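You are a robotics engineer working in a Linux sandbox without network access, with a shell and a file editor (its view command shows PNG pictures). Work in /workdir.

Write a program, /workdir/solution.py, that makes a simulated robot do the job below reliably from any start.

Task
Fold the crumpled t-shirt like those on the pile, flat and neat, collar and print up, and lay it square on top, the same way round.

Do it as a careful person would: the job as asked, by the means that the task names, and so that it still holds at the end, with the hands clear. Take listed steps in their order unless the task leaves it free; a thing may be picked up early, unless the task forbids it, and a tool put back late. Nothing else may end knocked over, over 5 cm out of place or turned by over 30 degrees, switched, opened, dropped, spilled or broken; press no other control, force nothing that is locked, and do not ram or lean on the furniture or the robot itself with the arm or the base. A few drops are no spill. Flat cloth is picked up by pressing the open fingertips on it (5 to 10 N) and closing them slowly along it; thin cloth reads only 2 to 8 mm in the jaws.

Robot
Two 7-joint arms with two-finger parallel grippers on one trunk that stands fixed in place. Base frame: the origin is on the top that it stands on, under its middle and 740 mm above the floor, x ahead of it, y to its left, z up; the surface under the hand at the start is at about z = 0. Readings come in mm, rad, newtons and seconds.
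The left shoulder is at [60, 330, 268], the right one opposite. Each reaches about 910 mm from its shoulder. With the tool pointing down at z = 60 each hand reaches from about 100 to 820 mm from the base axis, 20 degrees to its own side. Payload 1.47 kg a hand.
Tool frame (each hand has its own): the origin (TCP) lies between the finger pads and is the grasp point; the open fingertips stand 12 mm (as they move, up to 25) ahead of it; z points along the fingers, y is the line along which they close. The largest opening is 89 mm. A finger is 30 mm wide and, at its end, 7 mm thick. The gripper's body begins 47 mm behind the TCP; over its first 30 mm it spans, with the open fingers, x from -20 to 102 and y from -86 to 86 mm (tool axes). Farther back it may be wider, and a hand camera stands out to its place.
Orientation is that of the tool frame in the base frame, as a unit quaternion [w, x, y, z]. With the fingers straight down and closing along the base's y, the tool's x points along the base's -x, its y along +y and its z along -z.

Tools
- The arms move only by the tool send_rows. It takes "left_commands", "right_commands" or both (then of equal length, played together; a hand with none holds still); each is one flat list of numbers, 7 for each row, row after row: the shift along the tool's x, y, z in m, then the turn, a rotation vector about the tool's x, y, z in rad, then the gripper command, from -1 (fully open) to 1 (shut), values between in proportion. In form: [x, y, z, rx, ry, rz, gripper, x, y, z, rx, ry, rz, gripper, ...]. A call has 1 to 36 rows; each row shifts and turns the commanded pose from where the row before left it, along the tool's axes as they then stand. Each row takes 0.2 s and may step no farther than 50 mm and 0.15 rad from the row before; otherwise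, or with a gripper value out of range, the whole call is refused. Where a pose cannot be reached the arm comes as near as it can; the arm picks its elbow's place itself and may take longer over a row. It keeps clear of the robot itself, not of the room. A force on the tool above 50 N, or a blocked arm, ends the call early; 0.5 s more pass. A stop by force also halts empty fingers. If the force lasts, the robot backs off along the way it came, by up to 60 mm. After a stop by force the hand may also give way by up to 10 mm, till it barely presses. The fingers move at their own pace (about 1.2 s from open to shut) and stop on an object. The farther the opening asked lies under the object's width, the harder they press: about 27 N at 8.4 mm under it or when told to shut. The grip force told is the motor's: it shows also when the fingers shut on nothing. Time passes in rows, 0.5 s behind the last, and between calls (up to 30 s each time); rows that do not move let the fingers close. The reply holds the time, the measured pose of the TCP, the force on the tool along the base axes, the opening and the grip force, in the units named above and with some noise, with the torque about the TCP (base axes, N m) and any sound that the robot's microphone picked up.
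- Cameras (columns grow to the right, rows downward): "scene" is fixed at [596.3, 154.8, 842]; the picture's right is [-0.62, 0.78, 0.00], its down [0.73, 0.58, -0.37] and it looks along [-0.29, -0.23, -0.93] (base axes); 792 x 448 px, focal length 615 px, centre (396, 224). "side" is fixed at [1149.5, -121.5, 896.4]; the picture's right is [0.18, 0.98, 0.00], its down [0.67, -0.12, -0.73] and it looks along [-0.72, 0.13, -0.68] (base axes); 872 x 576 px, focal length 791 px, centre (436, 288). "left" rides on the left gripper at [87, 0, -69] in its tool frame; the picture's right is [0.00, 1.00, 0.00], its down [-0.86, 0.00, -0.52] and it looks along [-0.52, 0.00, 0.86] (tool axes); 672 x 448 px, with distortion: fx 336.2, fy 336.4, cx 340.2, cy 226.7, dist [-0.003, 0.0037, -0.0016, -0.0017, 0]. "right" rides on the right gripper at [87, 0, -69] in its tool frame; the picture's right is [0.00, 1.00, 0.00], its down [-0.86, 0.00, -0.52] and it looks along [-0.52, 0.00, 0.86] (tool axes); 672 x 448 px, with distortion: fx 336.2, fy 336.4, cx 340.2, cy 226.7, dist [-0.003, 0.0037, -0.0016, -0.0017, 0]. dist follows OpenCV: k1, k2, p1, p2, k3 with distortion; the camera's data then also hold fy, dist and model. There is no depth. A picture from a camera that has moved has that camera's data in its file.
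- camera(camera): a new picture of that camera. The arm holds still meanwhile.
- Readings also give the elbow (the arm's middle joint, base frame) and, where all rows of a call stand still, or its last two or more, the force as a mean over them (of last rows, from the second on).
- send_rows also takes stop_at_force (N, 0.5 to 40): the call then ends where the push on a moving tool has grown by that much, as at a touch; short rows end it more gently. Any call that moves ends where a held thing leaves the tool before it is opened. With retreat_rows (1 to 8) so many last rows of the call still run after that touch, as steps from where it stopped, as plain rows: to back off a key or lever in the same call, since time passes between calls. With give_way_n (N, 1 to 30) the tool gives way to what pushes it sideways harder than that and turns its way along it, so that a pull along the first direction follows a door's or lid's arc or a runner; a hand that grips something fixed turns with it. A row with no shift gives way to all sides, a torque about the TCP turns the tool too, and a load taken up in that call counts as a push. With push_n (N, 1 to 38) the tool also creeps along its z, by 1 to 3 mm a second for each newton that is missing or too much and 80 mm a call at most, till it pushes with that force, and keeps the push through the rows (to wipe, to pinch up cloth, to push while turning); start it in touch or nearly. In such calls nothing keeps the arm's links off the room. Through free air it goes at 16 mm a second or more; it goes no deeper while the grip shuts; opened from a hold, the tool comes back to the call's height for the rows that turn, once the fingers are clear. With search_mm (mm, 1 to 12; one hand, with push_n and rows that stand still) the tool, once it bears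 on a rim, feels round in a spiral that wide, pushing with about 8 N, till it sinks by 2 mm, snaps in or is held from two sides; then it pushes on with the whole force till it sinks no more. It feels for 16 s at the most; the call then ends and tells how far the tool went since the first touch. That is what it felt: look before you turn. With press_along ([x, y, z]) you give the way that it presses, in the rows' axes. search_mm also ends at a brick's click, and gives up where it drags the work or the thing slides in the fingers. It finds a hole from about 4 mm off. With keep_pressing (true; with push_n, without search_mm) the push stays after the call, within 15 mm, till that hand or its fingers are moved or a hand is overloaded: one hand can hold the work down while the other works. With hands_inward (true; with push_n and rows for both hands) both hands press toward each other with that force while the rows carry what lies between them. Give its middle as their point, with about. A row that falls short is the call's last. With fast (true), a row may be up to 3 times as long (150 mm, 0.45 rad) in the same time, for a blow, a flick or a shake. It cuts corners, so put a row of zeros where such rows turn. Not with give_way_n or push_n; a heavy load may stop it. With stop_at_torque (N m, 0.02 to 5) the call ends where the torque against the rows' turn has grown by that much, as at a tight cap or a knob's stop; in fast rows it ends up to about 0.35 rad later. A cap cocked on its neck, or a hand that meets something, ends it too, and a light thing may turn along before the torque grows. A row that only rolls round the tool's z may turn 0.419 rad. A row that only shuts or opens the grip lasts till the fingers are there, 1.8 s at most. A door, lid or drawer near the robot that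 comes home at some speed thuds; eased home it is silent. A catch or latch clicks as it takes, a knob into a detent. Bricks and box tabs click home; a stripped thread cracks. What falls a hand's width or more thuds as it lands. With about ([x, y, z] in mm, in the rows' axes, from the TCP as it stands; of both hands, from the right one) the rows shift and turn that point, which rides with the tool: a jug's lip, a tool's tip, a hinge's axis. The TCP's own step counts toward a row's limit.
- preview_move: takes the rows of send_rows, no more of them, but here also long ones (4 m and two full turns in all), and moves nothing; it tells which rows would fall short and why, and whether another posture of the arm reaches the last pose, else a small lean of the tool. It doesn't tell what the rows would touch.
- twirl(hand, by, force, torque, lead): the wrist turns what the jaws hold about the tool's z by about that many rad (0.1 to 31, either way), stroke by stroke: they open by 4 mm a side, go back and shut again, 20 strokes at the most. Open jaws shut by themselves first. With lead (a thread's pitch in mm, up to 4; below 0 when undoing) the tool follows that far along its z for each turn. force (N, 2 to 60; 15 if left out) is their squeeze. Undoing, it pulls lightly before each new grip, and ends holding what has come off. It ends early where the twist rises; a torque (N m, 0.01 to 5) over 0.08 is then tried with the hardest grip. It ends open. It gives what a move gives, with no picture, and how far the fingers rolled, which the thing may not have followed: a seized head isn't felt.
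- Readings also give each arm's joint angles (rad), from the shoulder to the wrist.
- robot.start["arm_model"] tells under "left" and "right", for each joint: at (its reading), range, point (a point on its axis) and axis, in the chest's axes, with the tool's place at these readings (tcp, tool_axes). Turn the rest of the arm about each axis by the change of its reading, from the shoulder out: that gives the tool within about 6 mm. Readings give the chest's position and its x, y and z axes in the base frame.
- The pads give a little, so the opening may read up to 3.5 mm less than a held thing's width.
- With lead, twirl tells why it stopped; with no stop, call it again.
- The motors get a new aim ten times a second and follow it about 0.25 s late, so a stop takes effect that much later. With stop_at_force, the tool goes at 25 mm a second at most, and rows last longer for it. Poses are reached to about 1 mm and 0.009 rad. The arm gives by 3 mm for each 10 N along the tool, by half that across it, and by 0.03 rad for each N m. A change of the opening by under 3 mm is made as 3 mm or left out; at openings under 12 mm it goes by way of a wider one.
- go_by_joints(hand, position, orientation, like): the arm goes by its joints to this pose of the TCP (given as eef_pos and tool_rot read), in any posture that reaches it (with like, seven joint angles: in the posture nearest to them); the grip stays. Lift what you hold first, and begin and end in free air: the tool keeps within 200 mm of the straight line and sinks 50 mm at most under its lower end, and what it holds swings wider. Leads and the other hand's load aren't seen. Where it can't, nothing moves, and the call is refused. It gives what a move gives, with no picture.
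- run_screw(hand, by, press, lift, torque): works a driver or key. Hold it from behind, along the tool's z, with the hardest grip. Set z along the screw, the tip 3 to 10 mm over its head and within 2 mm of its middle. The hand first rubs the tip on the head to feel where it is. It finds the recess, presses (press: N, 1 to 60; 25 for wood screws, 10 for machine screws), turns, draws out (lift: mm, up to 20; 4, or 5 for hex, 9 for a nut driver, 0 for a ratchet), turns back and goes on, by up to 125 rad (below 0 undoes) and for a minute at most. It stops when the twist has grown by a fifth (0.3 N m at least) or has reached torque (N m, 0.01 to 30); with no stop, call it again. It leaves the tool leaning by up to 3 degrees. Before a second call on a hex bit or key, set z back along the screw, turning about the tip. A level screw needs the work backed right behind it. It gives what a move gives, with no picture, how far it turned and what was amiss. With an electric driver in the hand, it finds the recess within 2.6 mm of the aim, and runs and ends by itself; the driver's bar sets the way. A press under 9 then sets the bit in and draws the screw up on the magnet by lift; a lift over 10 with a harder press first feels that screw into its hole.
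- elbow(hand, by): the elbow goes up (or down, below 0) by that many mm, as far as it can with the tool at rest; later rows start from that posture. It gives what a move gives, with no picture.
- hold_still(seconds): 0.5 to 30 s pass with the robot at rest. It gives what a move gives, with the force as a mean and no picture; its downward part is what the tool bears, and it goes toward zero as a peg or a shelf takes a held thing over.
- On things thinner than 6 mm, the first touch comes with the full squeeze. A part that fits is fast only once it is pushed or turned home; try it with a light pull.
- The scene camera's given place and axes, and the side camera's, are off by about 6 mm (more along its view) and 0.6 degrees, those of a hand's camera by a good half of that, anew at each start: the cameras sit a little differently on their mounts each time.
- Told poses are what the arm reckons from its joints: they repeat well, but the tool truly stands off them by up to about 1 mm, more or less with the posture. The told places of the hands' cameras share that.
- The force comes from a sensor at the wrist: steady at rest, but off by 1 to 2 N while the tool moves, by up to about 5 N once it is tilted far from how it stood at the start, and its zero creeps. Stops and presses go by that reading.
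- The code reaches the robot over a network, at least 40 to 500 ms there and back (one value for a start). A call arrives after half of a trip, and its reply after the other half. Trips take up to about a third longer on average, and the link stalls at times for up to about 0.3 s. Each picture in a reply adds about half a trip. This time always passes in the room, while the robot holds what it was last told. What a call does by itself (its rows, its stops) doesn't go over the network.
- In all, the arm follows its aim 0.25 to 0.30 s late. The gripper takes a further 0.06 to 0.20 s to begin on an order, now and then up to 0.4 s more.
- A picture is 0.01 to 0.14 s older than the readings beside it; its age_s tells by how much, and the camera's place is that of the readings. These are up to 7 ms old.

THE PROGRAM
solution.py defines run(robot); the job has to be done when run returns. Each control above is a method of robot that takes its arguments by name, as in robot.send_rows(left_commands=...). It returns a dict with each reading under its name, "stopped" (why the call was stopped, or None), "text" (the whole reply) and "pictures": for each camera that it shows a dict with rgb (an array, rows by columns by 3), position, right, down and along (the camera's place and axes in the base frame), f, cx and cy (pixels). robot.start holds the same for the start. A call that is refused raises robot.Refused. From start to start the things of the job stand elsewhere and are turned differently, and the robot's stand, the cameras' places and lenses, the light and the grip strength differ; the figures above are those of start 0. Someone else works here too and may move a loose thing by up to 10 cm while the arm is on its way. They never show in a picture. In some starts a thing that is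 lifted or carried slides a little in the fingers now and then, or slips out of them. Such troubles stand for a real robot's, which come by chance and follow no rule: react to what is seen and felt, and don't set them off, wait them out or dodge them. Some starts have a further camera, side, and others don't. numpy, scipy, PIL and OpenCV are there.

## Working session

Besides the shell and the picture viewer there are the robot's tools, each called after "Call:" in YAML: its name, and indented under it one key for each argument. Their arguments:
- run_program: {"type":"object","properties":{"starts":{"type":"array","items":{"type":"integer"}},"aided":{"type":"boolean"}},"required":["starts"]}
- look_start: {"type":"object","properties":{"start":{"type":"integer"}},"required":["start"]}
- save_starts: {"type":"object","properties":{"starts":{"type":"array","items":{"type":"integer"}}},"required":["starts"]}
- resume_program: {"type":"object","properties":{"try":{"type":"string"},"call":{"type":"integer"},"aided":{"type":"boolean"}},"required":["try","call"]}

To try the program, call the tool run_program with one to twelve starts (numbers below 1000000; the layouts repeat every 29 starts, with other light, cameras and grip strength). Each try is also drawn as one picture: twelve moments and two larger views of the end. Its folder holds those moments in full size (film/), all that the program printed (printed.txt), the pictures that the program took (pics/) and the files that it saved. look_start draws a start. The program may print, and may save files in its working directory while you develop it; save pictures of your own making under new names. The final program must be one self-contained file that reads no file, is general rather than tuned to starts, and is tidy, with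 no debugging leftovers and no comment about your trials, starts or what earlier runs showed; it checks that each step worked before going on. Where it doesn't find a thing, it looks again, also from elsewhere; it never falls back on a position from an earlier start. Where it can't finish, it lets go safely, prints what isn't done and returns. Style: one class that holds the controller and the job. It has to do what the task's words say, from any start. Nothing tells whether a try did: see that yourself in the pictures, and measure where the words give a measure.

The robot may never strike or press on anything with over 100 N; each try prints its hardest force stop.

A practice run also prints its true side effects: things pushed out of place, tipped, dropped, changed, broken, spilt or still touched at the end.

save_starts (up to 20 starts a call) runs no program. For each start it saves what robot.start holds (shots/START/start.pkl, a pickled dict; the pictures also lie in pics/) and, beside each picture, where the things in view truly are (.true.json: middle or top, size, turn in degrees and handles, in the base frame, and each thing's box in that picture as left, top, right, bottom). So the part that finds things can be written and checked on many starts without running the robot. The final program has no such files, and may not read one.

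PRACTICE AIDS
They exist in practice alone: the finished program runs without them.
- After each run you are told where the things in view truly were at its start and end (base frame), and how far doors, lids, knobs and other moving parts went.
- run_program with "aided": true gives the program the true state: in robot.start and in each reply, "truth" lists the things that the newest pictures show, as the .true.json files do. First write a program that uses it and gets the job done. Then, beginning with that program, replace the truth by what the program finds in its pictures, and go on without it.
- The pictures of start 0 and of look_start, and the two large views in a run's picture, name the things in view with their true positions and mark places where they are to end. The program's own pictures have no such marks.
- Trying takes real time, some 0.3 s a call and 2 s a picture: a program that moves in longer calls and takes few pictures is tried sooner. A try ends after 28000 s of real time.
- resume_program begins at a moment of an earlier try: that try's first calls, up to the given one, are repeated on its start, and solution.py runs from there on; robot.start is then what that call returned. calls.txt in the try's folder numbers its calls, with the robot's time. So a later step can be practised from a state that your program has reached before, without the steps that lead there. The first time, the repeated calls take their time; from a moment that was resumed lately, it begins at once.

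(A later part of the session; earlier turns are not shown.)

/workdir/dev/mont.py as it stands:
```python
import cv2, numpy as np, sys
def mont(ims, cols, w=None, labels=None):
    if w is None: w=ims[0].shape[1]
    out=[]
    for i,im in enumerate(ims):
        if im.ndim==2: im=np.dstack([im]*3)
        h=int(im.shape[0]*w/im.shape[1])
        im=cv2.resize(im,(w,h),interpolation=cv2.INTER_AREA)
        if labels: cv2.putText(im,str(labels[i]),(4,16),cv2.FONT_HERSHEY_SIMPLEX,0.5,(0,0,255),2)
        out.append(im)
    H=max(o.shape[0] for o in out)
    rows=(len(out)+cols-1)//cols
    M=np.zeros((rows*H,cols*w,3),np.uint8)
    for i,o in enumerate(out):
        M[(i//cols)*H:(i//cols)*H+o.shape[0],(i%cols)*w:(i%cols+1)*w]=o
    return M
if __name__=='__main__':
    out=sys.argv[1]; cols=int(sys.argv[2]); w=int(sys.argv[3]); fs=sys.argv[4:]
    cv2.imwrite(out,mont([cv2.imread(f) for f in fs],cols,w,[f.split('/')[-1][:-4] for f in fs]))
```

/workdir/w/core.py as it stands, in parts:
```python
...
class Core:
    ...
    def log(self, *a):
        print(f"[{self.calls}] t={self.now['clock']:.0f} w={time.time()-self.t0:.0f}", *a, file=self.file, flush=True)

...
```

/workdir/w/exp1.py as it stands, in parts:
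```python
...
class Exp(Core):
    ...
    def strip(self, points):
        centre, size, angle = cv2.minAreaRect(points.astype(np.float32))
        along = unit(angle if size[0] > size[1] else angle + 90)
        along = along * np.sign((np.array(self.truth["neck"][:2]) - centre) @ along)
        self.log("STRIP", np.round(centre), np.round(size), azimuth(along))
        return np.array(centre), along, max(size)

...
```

View /tmp/tops.png

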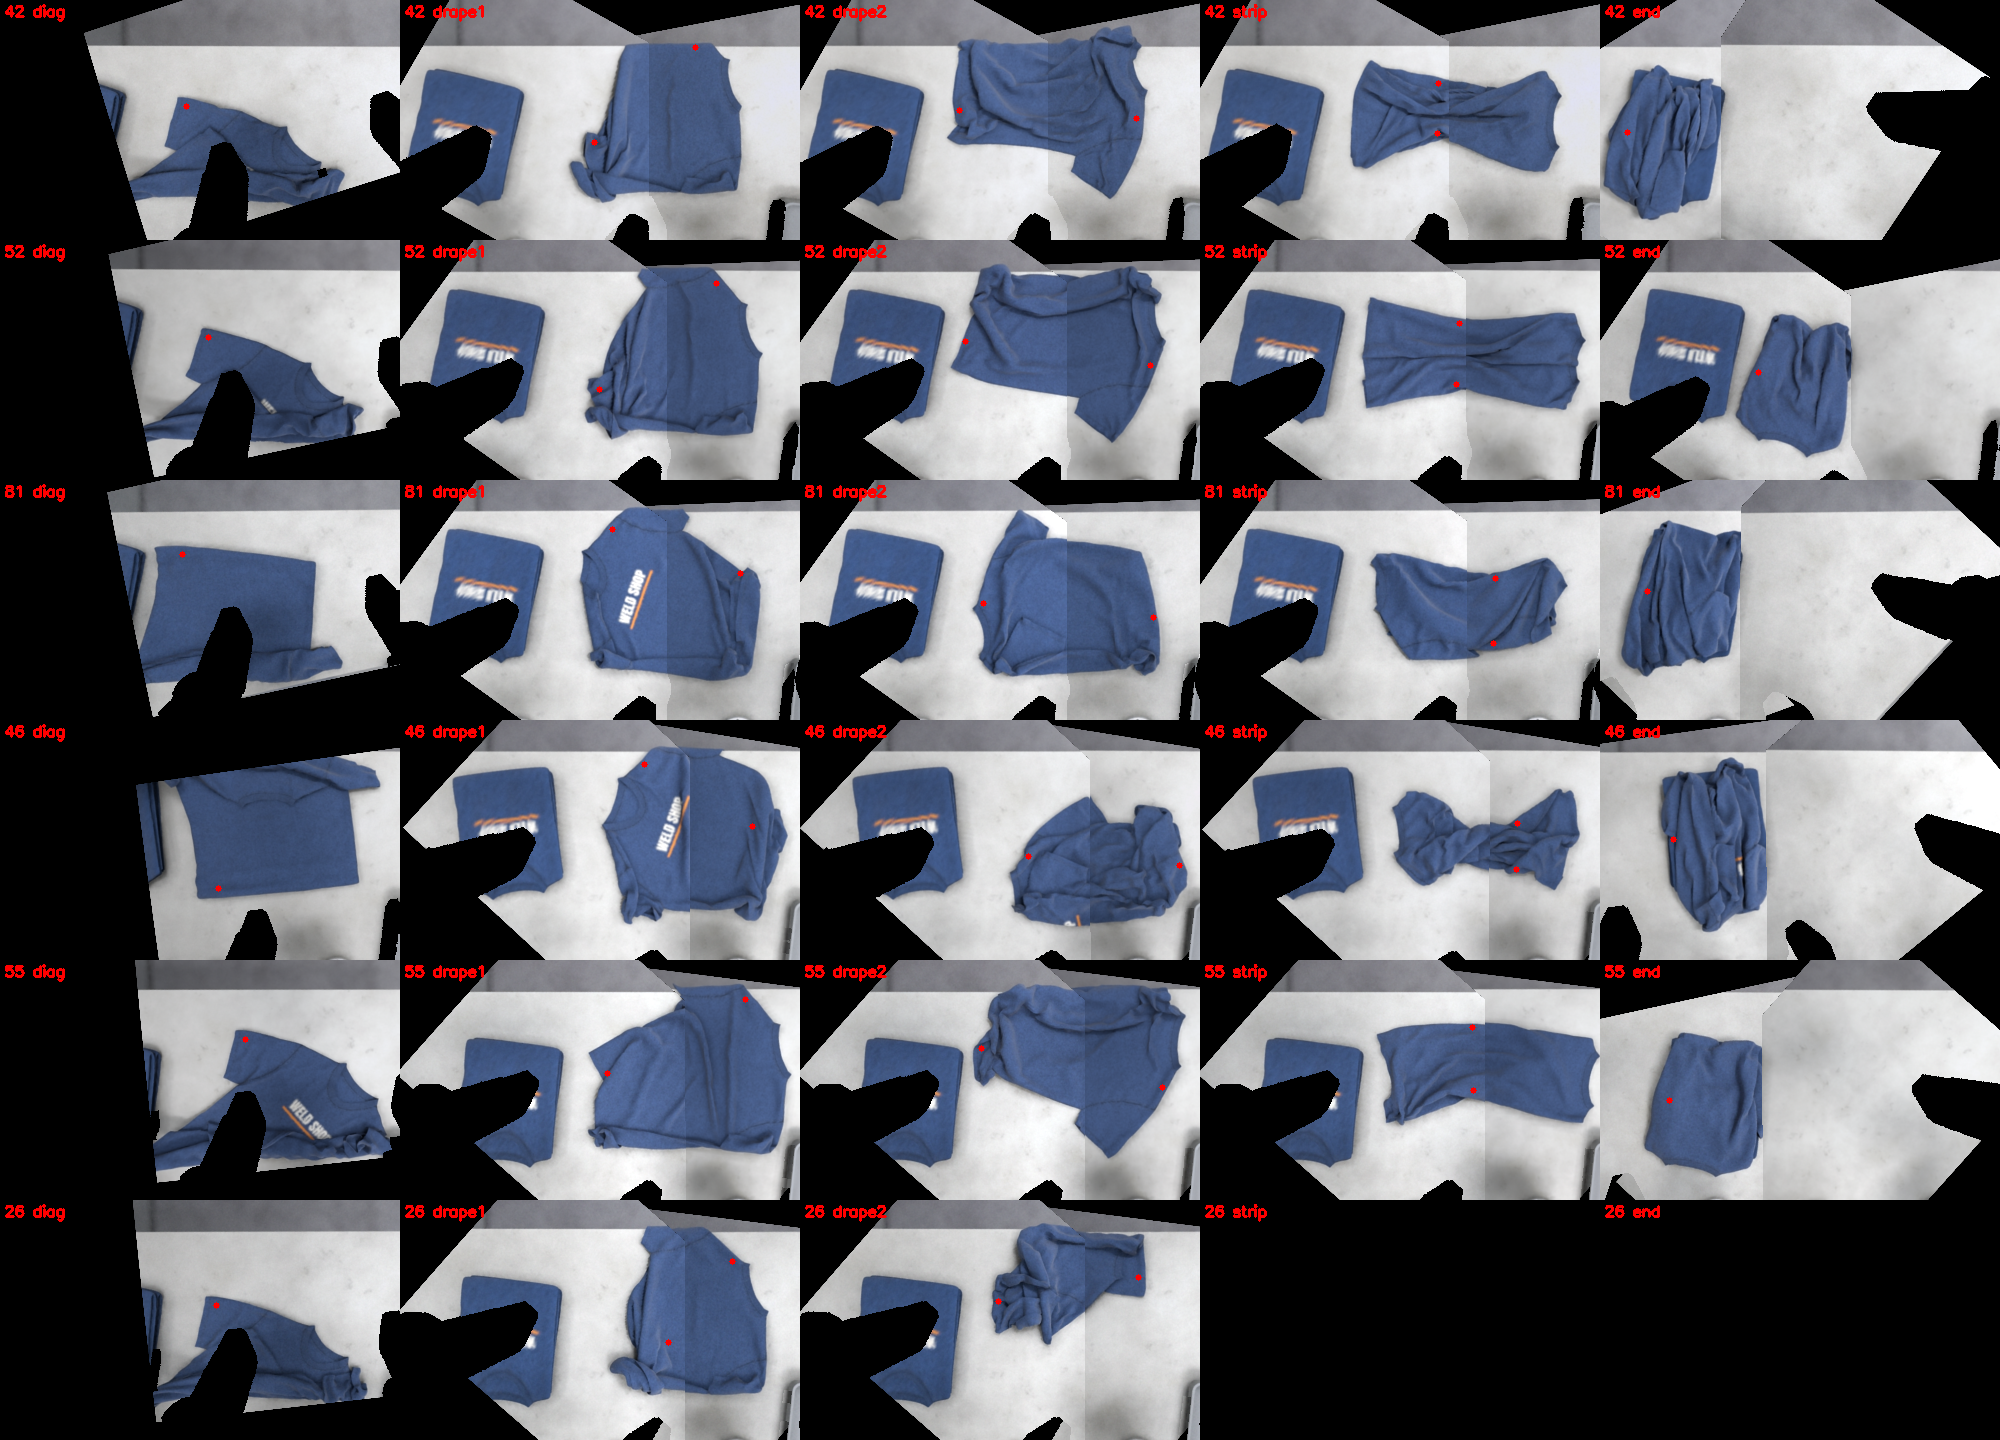

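View /tmp/sides.png

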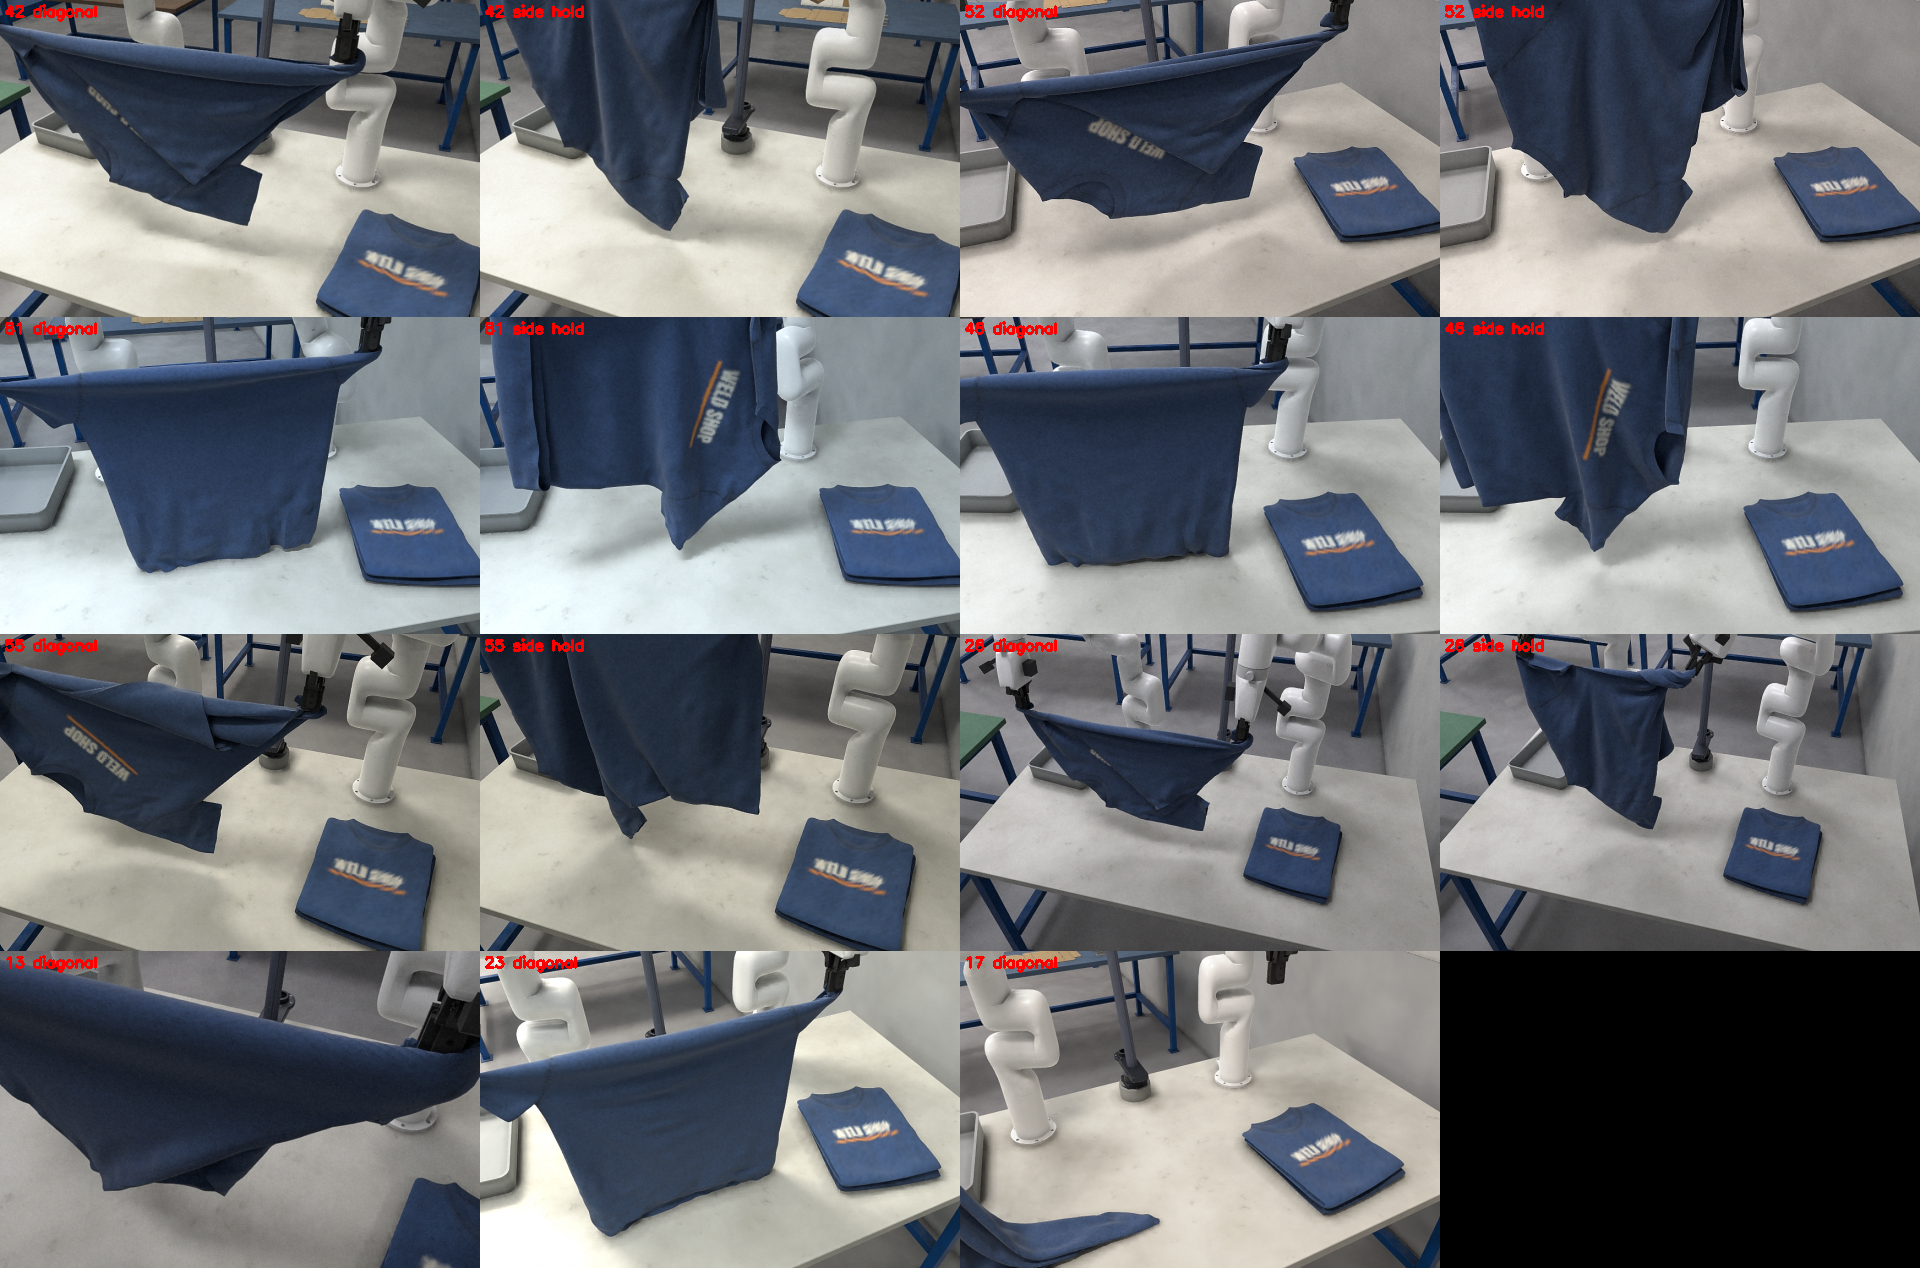

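```bash
cd /workdir; cat > /tmp/m.py <<'E'
import sys,re,glob,cv2,os
sys.path.insert(0,'/workdir/dev')
from mont import mont
ims=[];lab=[]
for s,ts in ((55,('side hold 2','line hold','S first leg','strip','cross hold','over pile','half laid','end')),(52,('side hold 2','line hold','laid 1','tuck 2 up','strip','cross hold','over pile','end'))):
    run=f'010_start{s}'
    tags=[l.split('SIDE ')[1].strip() for l in open(f'/workdir/runs/{run}/log.txt') if 'SIDE ' in l and 'SIDE span' not in l]
    fs=sorted(glob.glob(f'/workdir/runs/{run}/pics/*_side.png'))
    fs=fs[len(fs)-len(tags):]
    for t in ts:
        if t in tags: ims.append(cv2.imread(fs[tags.index(t)])); lab.append(f'{s} {t}')
cv2.imwrite('/tmp/sides.png',mont(ims,4,500,lab))
E
python3 /tmp/m.py; grep -A60 "SIDE strip" runs/010_start55/log.txt | sed 's/q=\[[^]]*\]//g' | cut -c1-200 | head -30
```

```text
[77] t=197 w=2471 SIDE strip
[77] t=197 w=2471 STRIP [ 504. -177.] [302. 669.] -89.69029608368875
[77] t=197 w=2471 PINCH {'left': [447.0, -140.0, 3.0, 0.0, 30.0, 0.0], 'right': [637.0, -139.0, 3.0, 0.0, 0.0, 0.0]} gap 81
[78] t=202 w=2481     send_rows  |l [447, -139, 26] w=70.0 F=[-0.2, -0.5, 0.3]  |r [639, -139, 19] w=69.7 F=[-0.3, 0.2, -0.2] 
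[79] t=209 w=2557     send_rows  |l [458, -140, 13] w=7.6 F=[-0.6, 0.0, 5.0]  |r [640, -138, 3] w=4.0 F=[0.4, 0.6, 4.0] 
[80] t=209 w=2564    truth left [[408, 33, 2], [612, 92, 4], [402, -322, 1], [551, -379, 15]] [482, -472, 2] 0.43
[81] t=209 w=2571    truth right [[408, 33, 2], [612, 92, 4], [402, -322, 1], [551, -379, 15]] [482, -472, 2] 0.43
[81] t=209 w=2571 GAP [21.0, 50.0, 43.0]
[82] t=213 w=2626     send_rows  |l [469, -56, 409] w=7.2 F=[-0.4, -0.5, -1.0]  |r [630, -143, 409] w=4.0 F=[-0.2, 0.4, -0.8] 
[83] t=213 w=2630    truth side [[447, -23, 133], [631, -148, 139], [538, -63, 129], [516, -113, 129]] [495, -107, 70] 0.1
[83] t=213 w=2630 SIDE cross hold
[84] t=219 w=2693     send_rows  |l [205, 455, 402] w=6.8 F=[-0.4, -0.5, -0.9]  |r [186, 276, 400] w=4.0 F=[-0.4, 0.2, -0.6] 
[85] t=219 w=2698    truth side [[222, 480, 124], [176, 270, 132], [210, 377, 120], [170, 390, 119]] [167, 408, 63] 0.1
[85] t=219 w=2698 SIDE over pile
[86] t=222 w=2726     send_rows  |l [400, 433, 213] w=6.8 F=[-0.3, -0.7, -0.5]  |r [382, 254, 214] w=4.0 F=[-0.6, 0.2, -0.1] 
[87] t=222 w=2732    truth side [[309, 483, 43], [265, 235, 41], [292, 360, 40], [253, 387, 40]] [205, 396, 1] 0.21
[87] t=222 w=2732 SIDE half laid
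[88] t=224 w=2764     send_rows  |l [567, 417, 68] w=6.8 F=[-1.2, 0.0, 1.1]  |r [547, 239, 68] w=4.0 F=[-0.9, 0.5, 1.0] 
[89] t=224 w=2774    truth side [[342, 486, 42], [315, 219, 45], [324, 360, 40], [291, 381, 41]] [226, 408, 39] 0.3
[89] t=224 w=2774 SIDE laid on pile
[90] t=226 w=2797     send_rows  |l [567, 416, 68] w=30.1 F=[-0.2, -0.5, 0.1]  |r [547, 238, 66] w=30.1 F=[0.1, 0.6, 0.4] 
[91] t=228 w=2812     send_rows  |l [566, 416, 158] w=30.1 F=[-0.4, -0.4, -0.1]  |r [537, 227, 155] w=30.1 F=[-0.2, 0.3, 0.7] 
[92] t=233 w=2816     send_rows  |l [320, 389, 435] w=88.4 F=[-0.2, -0.2, 0.0]  |r [328, -26, 436] w=88.4 F=[-0.1, 0.4, 0.3] 
[93] t=233 w=2818    truth left [[339, 486, 44], [316, 218, 42], [324, 360, 40], [291, 381, 41]] [225, 408, 39] 0.31
[94] t=233 w=2819    truth right [[339, 486, 44], [316, 218, 42], [324, 360, 40], [291, 381, 41]] [225, 408, 39] 0.31
[95] t=233 w=2820    truth side [[339, 486, 44], [316, 218, 42], [324, 360, 40], [291, 381, 41]] [225, 408, 39] 0.31
[95] t=233 w=2820 SIDE end
[96] t=237 w=2824     send_rows  |l [320, 389, 435] w=88.4 F=[-0.1, -0.4, -0.1]  |r [447, -324, 434] w=88.4 F=[0.3, 0.8, 0.3] 
[96] t=237 w=2824 PINCH {'left': [419.0, 471.0, 53.0, 84.0, 0.0, 0.0]} gap 214
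[97] t=240 w=2833     send_rows  |l [419, 470, 69] w=70.4 F=[-0.4, -0.5, 0.0]  |r [447, -324, 434] w=88.4 F=[0.2, 0.7, 0.3] 
```

View /tmp/sides.png

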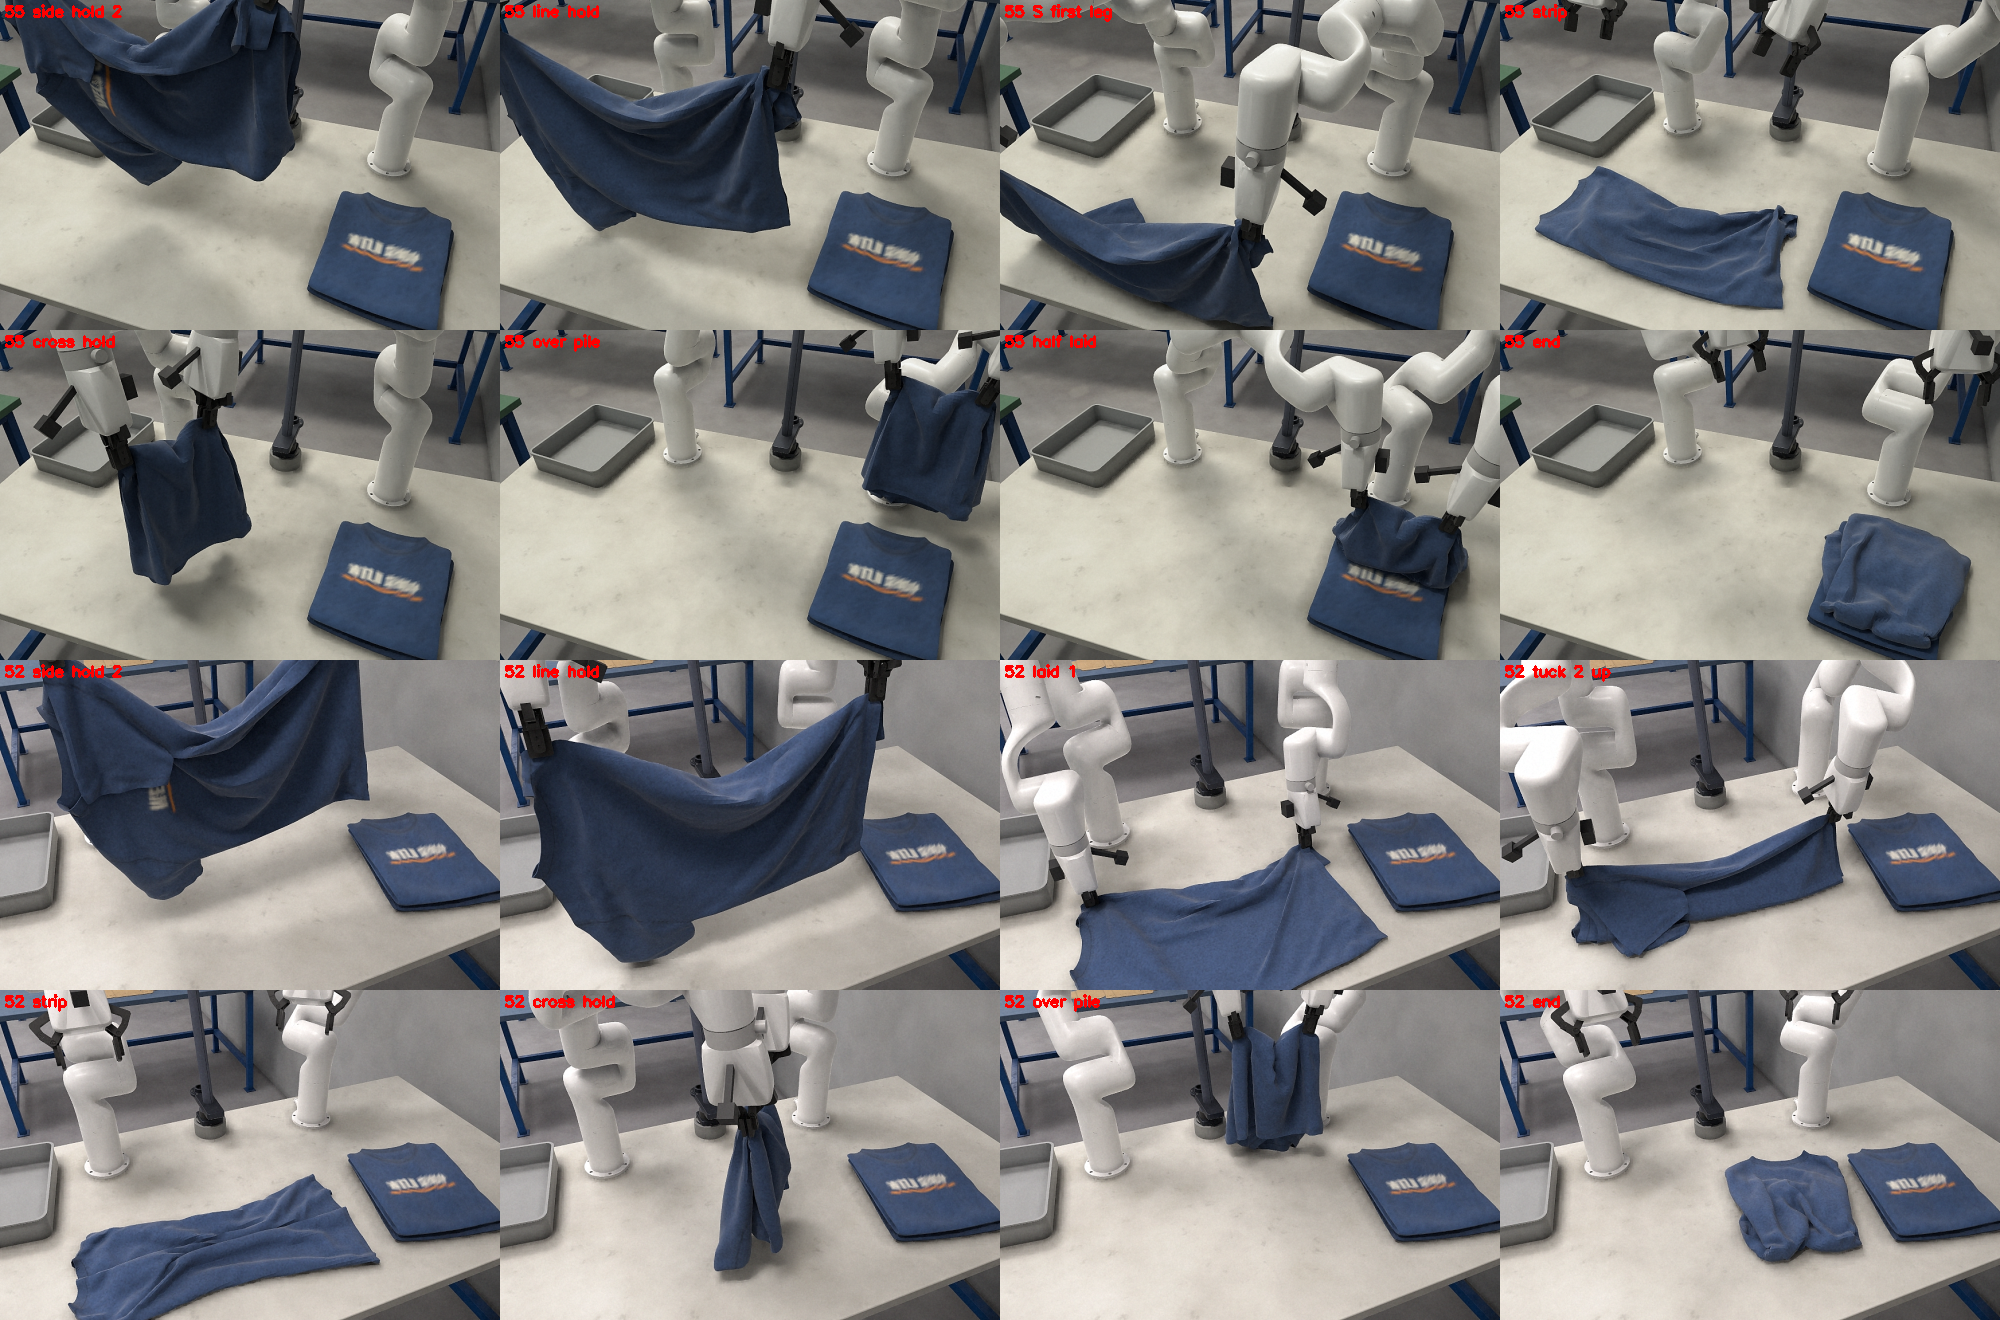

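```bash
cd /workdir; for s in 0 58 81 46 23 42 52; do echo == $s; grep -B2 -A5 "TAUT" runs/010_start$s/log.txt | grep -v "truth\|SIDE\|HEM" | sed 's/q=\[[^]]*\]//g' | cut -c1-230; done; for s in 13 23 17; do echo == $s;  grep -v "truth" runs/010_start$s/log.txt | sed 's/q=\[[^]]*\]//g' | cut -c1-200 | sed -n '18,44p'; done
```

```text
== 0
[25] t=74 w=1048     send_rows  |l [495, 196, 499] w=5.1 F=[0.0, -1.8, -0.9]  |r [495, -365, 499] w=4.5 F=[-0.2, 1.6, -0.7] 
[26] t=76 w=1083     send_rows stopped in row 2 (left hand): the force on the tool changed by as much as was asked; the commanded pose now lies on the row's line, as far along as the tool got |l [495, 221, 499] w=5.1 F=[0.2, -4.4,
[26] t=76 w=1083 TAUT at 613.447428599528
[28] t=81 w=1162     send_rows  |l [286, 213, 149] w=5.1 F=[0.0, -2.2, -0.5]  |r [285, -382, 150] w=4.5 F=[-0.3, 2.1, -0.4] 
--
[39] t=107 w=1606     send_rows  |l [473, 105, 661] w=2.4 F=[0.1, -0.6, -0.8]  |r [475, -274, 660] w=4.5 F=[0.4, 0.3, -0.7] 
[40] t=111 w=1649     send_rows stopped in row 4 (left hand): the force on the tool changed by as much as was asked; the commanded pose now lies on the row's line, as far along as the tool got |l [472, 173, 660] w=2.4 F=[0.5, -4.1
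[40] t=111 w=1649 TAUT at 514.3665560693926
[42] t=118 w=1739     send_rows  |l [301, 160, 51] w=1.9 F=[0.0, -1.3, -0.1]  |r [297, -327, 51] w=4.5 F=[-0.3, 1.1, -0.1] 
[43] t=120 w=1756     send_rows  |l [301, 161, 51] w=50.4 F=[0.0, -0.3, 0.0]  |r [298, -326, 51] w=50.4 F=[-0.1, 0.2, 0.0] 
== 58
[25] t=70 w=898     send_rows  |l [496, 194, 499] w=4.1 F=[0.1, -1.2, -0.8]  |r [494, -364, 499] w=4.1 F=[0.2, 1.3, -0.6] 
[26] t=73 w=975     send_rows stopped in row 3 (left hand): the force on the tool changed by as much as was asked; the commanded pose now lies on the row's line, as far along as the tool got |l [496, 234, 499] w=4.1 F=[0.0, -4.2, 
[26] t=73 w=975 TAUT at 639.2163425259522
[28] t=78 w=1056     send_rows  |l [285, 227, 150] w=4.1 F=[0.6, -2.4, -0.3]  |r [284, -395, 150] w=4.1 F=[0.5, 2.4, 0.0] 
--
[39] t=108 w=1551     send_rows  |l [474, 103, 660] w=4.8 F=[0.2, -0.1, -0.6]  |r [474, -273, 661] w=4.1 F=[0.6, -0.6, 0.0] 
[40] t=112 w=1596     send_rows stopped in row 3 (left hand): the force on the tool changed by as much as was asked; the commanded pose now lies on the row's line, as far along as the tool got |l [473, 158, 660] w=4.8 F=[0.7, -3.4
[40] t=112 w=1596 TAUT at 486.18890022377474
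[42] t=119 w=1701     send_rows  |l [297, 146, 51] w=4.4 F=[0.1, -0.9, -0.1]  |r [300, -311, 50] w=4.1 F=[-0.2, 1.0, 0.4] 
[43] t=122 w=1732     send_rows  |l [298, 147, 52] w=50.0 F=[0.1, 0.1, -0.2]  |r [300, -311, 50] w=49.6 F=[0.1, 0.2, 0.2] 
== 81
[25] t=69 w=1069     send_rows  |l [494, 162, 500] w=4.3 F=[-0.2, -0.2, -0.9]  |r [496, -399, 502] w=2.5 F=[0.0, 0.5, -0.4] 
[26] t=73 w=1121     send_rows stopped in row 4 (right hand): the force on the tool changed by as much as was asked; the commanded pose now lies on the row's line, as far along as the tool got |l [495, 230, 500] w=4.3 F=[-0.1, -3.
[26] t=73 w=1121 TAUT at 698.071173467155
[28] t=78 w=1192     send_rows  |l [284, 220, 151] w=4.3 F=[-0.2, -1.4, -0.8]  |r [284, -457, 151] w=2.5 F=[0.2, 1.5, -0.3] 
--
[39] t=100 w=1554     send_rows  |l [476, 72, 659] w=4.0 F=[0.1, 0.0, -0.7]  |r [473, -311, 660] w=6.8 F=[-0.1, 0.5, -0.2] 
[40] t=102 w=1593     send_rows stopped in row 2 (left hand): the force on the tool changed by as much as was asked; the commanded pose now lies on the row's line, as far along as the tool got |l [476, 104, 660] w=4.3 F=[-0.4, -2.
[40] t=102 w=1593 TAUT at 447.52397369077454
[42] t=109 w=1700     send_rows  |l [301, 87, 50] w=4.0 F=[-0.2, 0.4, -0.1]  |r [299, -326, 50] w=6.5 F=[0.2, -0.2, 0.3] 
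[43] t=112 w=1728     send_rows  |l [301, 87, 50] w=49.6 F=[-0.3, 0.3, -0.3]  |r [300, -326, 50] w=49.6 F=[-0.1, -0.3, -0.1] 
== 46
[25] t=71 w=1004     send_rows  |l [495, 93, 499] w=3.6 F=[-0.4, -0.7, -1.0]  |r [496, -469, 500] w=3.2 F=[-0.2, 1.3, -0.8] 
[26] t=73 w=1052     send_rows stopped in row 3 (left hand): the force on the tool changed by as much as was asked; the commanded pose now lies on the row's line, as far along as the tool got |l [495, 128, 499] w=3.6 F=[-0.1, -3.7
[26] t=73 w=1052 TAUT at 633.0088033020298
[28] t=77 w=1126     send_rows  |l [665, 121, 151] w=3.6 F=[0.6, -1.6, 0.1]  |r [667, -497, 152] w=3.2 F=[0.0, 2.2, -0.4] 
--
[39] t=102 w=1557     send_rows  |l [476, 3, 659] w=3.6 F=[-0.6, -1.0, -1.3]  |r [477, -376, 661] w=4.4 F=[-0.1, 3.7, -0.7] 
[40] t=105 w=1584     send_rows stopped in row 2 (left hand): the force on the tool changed by as much as was asked; the commanded pose now lies on the row's line, as far along as the tool got |l [474, 25, 659] w=3.6 F=[-0.1, -4.1
[40] t=105 w=1584 TAUT at 423.5322563108678
[42] t=112 w=1682     send_rows  |l [303, 10, 51] w=3.6 F=[-0.9, -0.6, -0.2]  |r [298, -381, 51] w=4.4 F=[0.1, 0.9, -0.4] 
[43] t=114 w=1700     send_rows  |l [303, 10, 50] w=50.0 F=[-0.8, 0.5, 0.1]  |r [298, -380, 51] w=50.4 F=[0.2, 0.4, -0.8] 
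== 23
[25] t=66 w=908     send_rows  |l [495, 161, 498] w=3.6 F=[0.2, -0.7, -0.5]  |r [494, -397, 499] w=3.6 F=[0.0, 0.2, -0.7] 
[26] t=69 w=1002     send_rows stopped in row 3 (right hand): the force on the tool changed by as much as was asked; the commanded pose now lies on the row's line, as far along as the tool got |l [495, 212, 499] w=3.6 F=[0.1, -1.6
[26] t=69 w=1002 TAUT at 662.1233653761075
[28] t=74 w=1082     send_rows  |l [665, 202, 151] w=3.6 F=[-0.1, -0.7, -0.4]  |r [666, -443, 151] w=3.2 F=[0.3, 0.9, 0.2] 
--
[39] t=100 w=1586     send_rows  |l [473, 71, 660] w=3.6 F=[-0.5, -1.7, -1.2]  |r [474, -307, 661] w=5.9 F=[-0.2, 0.4, -0.8] 
[40] t=102 w=1622     send_rows stopped in row 2 (right hand): the held thing left the tool; the commanded pose is now the measured one |l [474, 108, 659] w=3.6 F=[0.1, -1.0, -1.9]  |r [473, -344, 662] w=0.0 F=[-0.2, -0.3, -0.1] 
[40] t=102 w=1622 TAUT at 451.9552115988078
[40] t=102 w=1622 Traceback (most recent call last):
  File "solution.py", line 677, in run
    x.job()
    ~~~~~^^
  File "solution.py", line 546, in job
== 42
[25] t=76 w=1058     send_rows  |l [494, 216, 500] w=4.0 F=[-0.2, -0.3, -1.3]  |r [495, -342, 500] w=3.5 F=[-0.1, 1.2, -0.7] 
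[26] t=80 w=1116     send_rows stopped in row 4 (left hand): the force on the tool changed by as much as was asked; the commanded pose now lies on the row's line, as far along as the tool got |l [493, 290, 500] w=4.0 F=[0.0, -3.4,
[26] t=80 w=1116 TAUT at 707.1628082250494
[28] t=85 w=1193     send_rows  |l [286, 282, 150] w=4.0 F=[-0.1, -2.0, -1.0]  |r [287, -410, 149] w=3.5 F=[0.4, 2.2, -0.3] 
--
[39] t=112 w=1637     send_rows  |l [476, 126, 660] w=4.0 F=[-0.6, -0.8, -1.4]  |r [474, -253, 661] w=3.5 F=[1.0, 0.5, -0.8] 
[40] t=115 w=1679     send_rows stopped in row 3 (left hand): the force on the tool changed by as much as was asked; the commanded pose now lies on the row's line, as far along as the tool got |l [475, 182, 661] w=4.0 F=[-0.9, -3.
[40] t=115 w=1679 TAUT at 490.1346274845402
[42] t=123 w=1784     send_rows  |l [300, 163, 50] w=4.0 F=[-0.1, -0.2, -0.6]  |r [299, -295, 51] w=3.5 F=[0.7, 0.9, 0.5] 
[43] t=124 w=1810     send_rows  |l [299, 163, 50] w=49.5 F=[0.1, 0.5, -0.6]  |r [299, -295, 50] w=50.4 F=[0.5, 0.4, 0.3] 
== 52
[25] t=70 w=1020     send_rows  |l [493, 162, 500] w=5.3 F=[0.2, -0.9, -0.9]  |r [495, -399, 500] w=3.6 F=[0.1, 0.5, -0.8] 
[26] t=74 w=1081     send_rows stopped in row 4 (right hand): the force on the tool changed by as much as was asked; the commanded pose now lies on the row's line, as far along as the tool got |l [494, 228, 501] w=5.3 F=[0.1, -3.7
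[26] t=74 w=1081 TAUT at 693.9981343430763
[28] t=78 w=1154     send_rows  |l [283, 222, 150] w=4.8 F=[0.2, -2.3, -0.2]  |r [286, -456, 150] w=3.6 F=[0.3, 2.0, 0.0] 
--
[39] t=99 w=1548     send_rows  |l [474, 70, 660] w=4.8 F=[2.1, -1.0, -3.1]  |r [475, -310, 660] w=3.9 F=[0.7, 0.2, -0.4] 
[40] t=103 w=1603     send_rows stopped in row 3 (right hand): the force on the tool changed by as much as was asked; the commanded pose now lies on the row's line, as far along as the tool got |l [473, 127, 660] w=5.3 F=[1.7, -4.
[40] t=103 w=1603 TAUT at 494.95437419879084
[42] t=110 w=1713     send_rows  |l [302, 112, 51] w=4.8 F=[0.5, -0.8, -0.1]  |r [298, -350, 51] w=3.6 F=[0.3, 0.3, -0.3] 
[43] t=112 w=1735     send_rows  |l [302, 112, 51] w=50.1 F=[0.6, -0.1, -0.1]  |r [298, -350, 51] w=50.1 F=[0.3, 0.1, 0.4] 
== 13
[20] t=58 w=769 PINCH {'right': [485.0, 31.0, 3.0, 78.0, 0.0, 0.0]} gap 198
[21] t=61 w=816     send_rows  |l [443, 388, 312] w=4.8 F=[0.0, 0.1, -0.4]  |r [484, 32, 21] w=41.6 F=[0.3, -0.1, 0.6] 
[22] t=66 w=955     send_rows  |l [443, 388, 312] w=4.8 F=[-0.2, 0.2, -0.4]  |r [486, 33, 4] w=2.3 F=[0.3, -0.5, 6.8] 
[24] t=68 w=1005     send_rows  |l [443, 388, 311] w=4.8 F=[0.0, 0.2, -0.5]  |r [485, 33, 201] w=2.0 F=[-0.2, 0.4, -0.2] 
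[25] t=73 w=1092     send_rows  |l [495, 215, 500] w=4.8 F=[-0.2, -1.2, -1.0]  |r [496, -342, 501] w=2.3 F=[-0.2, 1.3, -0.4] 
[26] t=76 w=1149     send_rows stopped in row 3 (right hand): the force on the tool changed by as much as was asked; the commanded pose now lies on the row's line, as far along as the tool got |l [494
[26] t=76 w=1149 TAUT at 650.0897828487068
[27] t=76 w=1156 SIDE diagonal
[27] t=76 w=1156 HEM in right span 628.0897828487068
[28] t=81 w=1252     send_rows  |l [667, 256, 153] w=4.8 F=[0.1, -2.3, -0.2]  |r [665, -384, 151] w=2.3 F=[-0.5, 1.7, 0.3] 
[31] t=84 w=1331     send_rows  |l [667, 255, 151] w=59.5 F=[0.0, -0.3, -0.2]  |r [665, -384, 151] w=2.3 F=[-0.4, 0.1, 0.4] 
[32] t=85 w=1364     send_rows  |l [678, 257, 241] w=59.5 F=[-0.3, 0.0, 0.1]  |r [665, -383, 150] w=2.3 F=[0.3, -0.2, -0.8] 
[33] t=90 w=1421     send_rows  |l [356, 55, 401] w=88.4 F=[-0.5, 0.0, 0.1]  |r [665, -383, 151] w=2.3 F=[0.3, -0.1, -0.7] 
[34] t=90 w=1426 Traceback (most recent call last):
  File "solution.py", line 677, in run
    x.job()
    ~~~~~^^
  File "solution.py", line 546, in job
    self.unfold()
    ~~~~~~~~~~~^^
  File "solution.py", line 492, in unfold
    along = points @ b * sign
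            ~~~~~~~^~~
ValueError: matmul: Input operand 0 does not have enough dimensions (has 0, gufunc core with signature (n?,k),(k,m?)->(n?,m?) requires 1)

[35] t=90 w=1432 SIDE failure
[36] t=94 w=1479     send_rows  |l [475, 87, 251] w=88.4 F=[-0.1, -0.2, 0.0]  |r [474, -215, 250] w=2.3 F=[1.4, 0.0, -1.1] 
== 23
[20] t=47 w=584 PINCH {'left': [446.0, -170.0, 3.0, -78.0, 0.0, -0.0]} gap 157
[21] t=50 w=617     send_rows  |l [447, -170, 18] w=41.6 F=[0.0, 0.2, 0.7]  |r [447, -601, 331] w=3.6 F=[-0.3, 0.0, -0.1] 
[22] t=59 w=758     send_rows  |l [448, -171, 3] w=7.6 F=[0.5, 0.8, 7.1]  |r [447, -601, 331] w=3.6 F=[-0.2, 0.0, 0.0] 
[24] t=61 w=793     send_rows  |l [447, -170, 199] w=4.0 F=[0.1, 0.0, -0.3]  |r [447, -601, 331] w=3.6 F=[-0.4, 0.1, 0.0] 
[25] t=66 w=908     send_rows  |l [495, 161, 498] w=3.6 F=[0.2, -0.7, -0.5]  |r [494, -397, 499] w=3.6 F=[0.0, 0.2, -0.7] 
[26] t=69 w=1002     send_rows stopped in row 3 (right hand): the force on the tool changed by as much as was asked; the commanded pose now lies on the row's line, as far along as the tool got |l [495
[26] t=69 w=1002 TAUT at 662.1233653761075
[27] t=69 w=1006 SIDE diagonal
[27] t=69 w=1006 HEM in left span 640.1233653761075
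[28] t=74 w=1082     send_rows  |l [665, 202, 151] w=3.6 F=[-0.1, -0.7, -0.4]  |r [666, -443, 151] w=3.2 F=[0.3, 0.9, 0.2] 
[31] t=77 w=1127     send_rows  |l [665, 202, 151] w=3.6 F=[0.0, -0.2, -0.3]  |r [665, -442, 150] w=59.9 F=[-0.5, 0.1, 0.4] 
[32] t=78 w=1145     send_rows  |l [665, 202, 151] w=3.6 F=[-0.3, -0.3, -0.2]  |r [676, -441, 241] w=59.9 F=[-0.2, -0.2, 0.4] 
[33] t=82 w=1205     send_rows  |l [665, 202, 151] w=3.6 F=[-0.3, -0.3, -0.6]  |r [349, -228, 398] w=88.7 F=[-0.1, 0.1, -0.2] 
[34] t=82 w=1209 PINCH {'right': [326.0, 70.0, 3.0, 0.0, 0.0, 0.0]} gap 150
[35] t=85 w=1265     send_rows  |l [665, 202, 151] w=3.6 F=[-0.3, -0.1, -0.4]  |r [327, 71, 20] w=41.6 F=[0.2, 0.5, 0.6] 
[36] t=94 w=1478     send_rows  |l [665, 202, 151] w=3.6 F=[-0.1, -0.2, -0.2]  |r [329, 72, 6] w=6.8 F=[0.5, 0.0, 5.9] 
[37] t=94 w=1483 SIDE sleeve
[38] t=96 w=1510     send_rows  |l [665, 203, 300] w=3.6 F=[-0.2, -0.7, -1.7]  |r [328, 70, 152] w=6.5 F=[0.1, -0.3, -0.3] 
[39] t=100 w=1586     send_rows  |l [473, 71, 660] w=3.6 F=[-0.5, -1.7, -1.2]  |r [474, -307, 661] w=5.9 F=[-0.2, 0.4, -0.8] 
[40] t=102 w=1622     send_rows stopped in row 2 (right hand): the held thing left the tool; the commanded pose is now the measured one |l [474, 108, 659] w=3.6 F=[0.1, -1.0, -1.9]  |r [473, -344, 662
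[40] t=102 w=1622 TAUT at 451.9552115988078
[40] t=102 w=1622 Traceback (most recent call last):
  File "solution.py", line 677, in run
    x.job()
    ~~~~~^^
  File "solution.py", line 546, in job
    self.unfold()
== 17
[20] t=46 w=646 PINCH {'left': [531.0, -188.0, 3.0, -102.0, -2.0, -10.0]} gap 186
[21] t=49 w=680     send_rows  |l [531, -187, 22] w=41.6 F=[0.0, 0.6, 0.9]  |r [446, -670, 332] w=3.2 F=[0.0, 0.0, -0.4] 
[22] t=58 w=814     send_rows  |l [531, -189, 5] w=6.8 F=[-0.9, 0.1, 7.8]  |r [445, -670, 332] w=3.2 F=[-0.1, 0.1, -0.4] 
[24] t=60 w=875     send_rows  |l [530, -187, 199] w=6.8 F=[0.3, 0.2, 0.0]  |r [445, -670, 332] w=3.2 F=[0.0, 0.0, -0.6] 
[25] t=66 w=1013     send_rows  |l [494, 92, 499] w=6.4 F=[-0.6, -0.1, -0.9]  |r [495, -467, 499] w=3.2 F=[0.1, 0.4, -0.8] 
[26] t=69 w=1064     send_rows stopped in row 3 (left hand): the held thing left the tool; the commanded pose is now the measured one |l [493, 154, 499] w=0.0 F=[-0.2, 0.1, 0.0]  |r [495, -530, 499] w
[26] t=69 w=1064 TAUT at 683.6335748990435
[27] t=69 w=1067 SIDE diagonal
[27] t=69 w=1067 HEM in right span 661.6335748990435
[28] t=73 w=1138     send_rows  |l [285, 144, 151] w=0.0 F=[-0.7, -0.1, 0.8]  |r [284, -518, 151] w=3.2 F=[0.3, -0.3, -0.2] 
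[28] t=73 w=1138 Traceback (most recent call last):
  File "solution.py", line 677, in run
    x.job()
    ~~~~~^^
  File "solution.py", line 546, in job
    self.unfold()
    ~~~~~~~~~~~^^
  File "solution.py", line 484, in unfold
    self.check()
    ~~~~~~~~~~^^
  File "solution.py", line 376, in check
    raise Setback(h + " lost the cloth")
<run_path>.Setback: left lost the cloth

[29] t=73 w=1142 SIDE failure
[30] t=78 w=1227     send_rows  |l [475, -39, 249] w=0.0 F=[-0.1, 0.1, 0.1]  |r [475, -337, 250] w=3.2 F=[-0.4, -0.2, -0.2] 
[31] t=80 w=1271     send_rows  |l [475, -38, 249] w=69.2 F=[0.0, 0.2, 0.0]  |r [475, -337, 249] w=69.6 F=[-0.1, -0.2, -0.1] 
```

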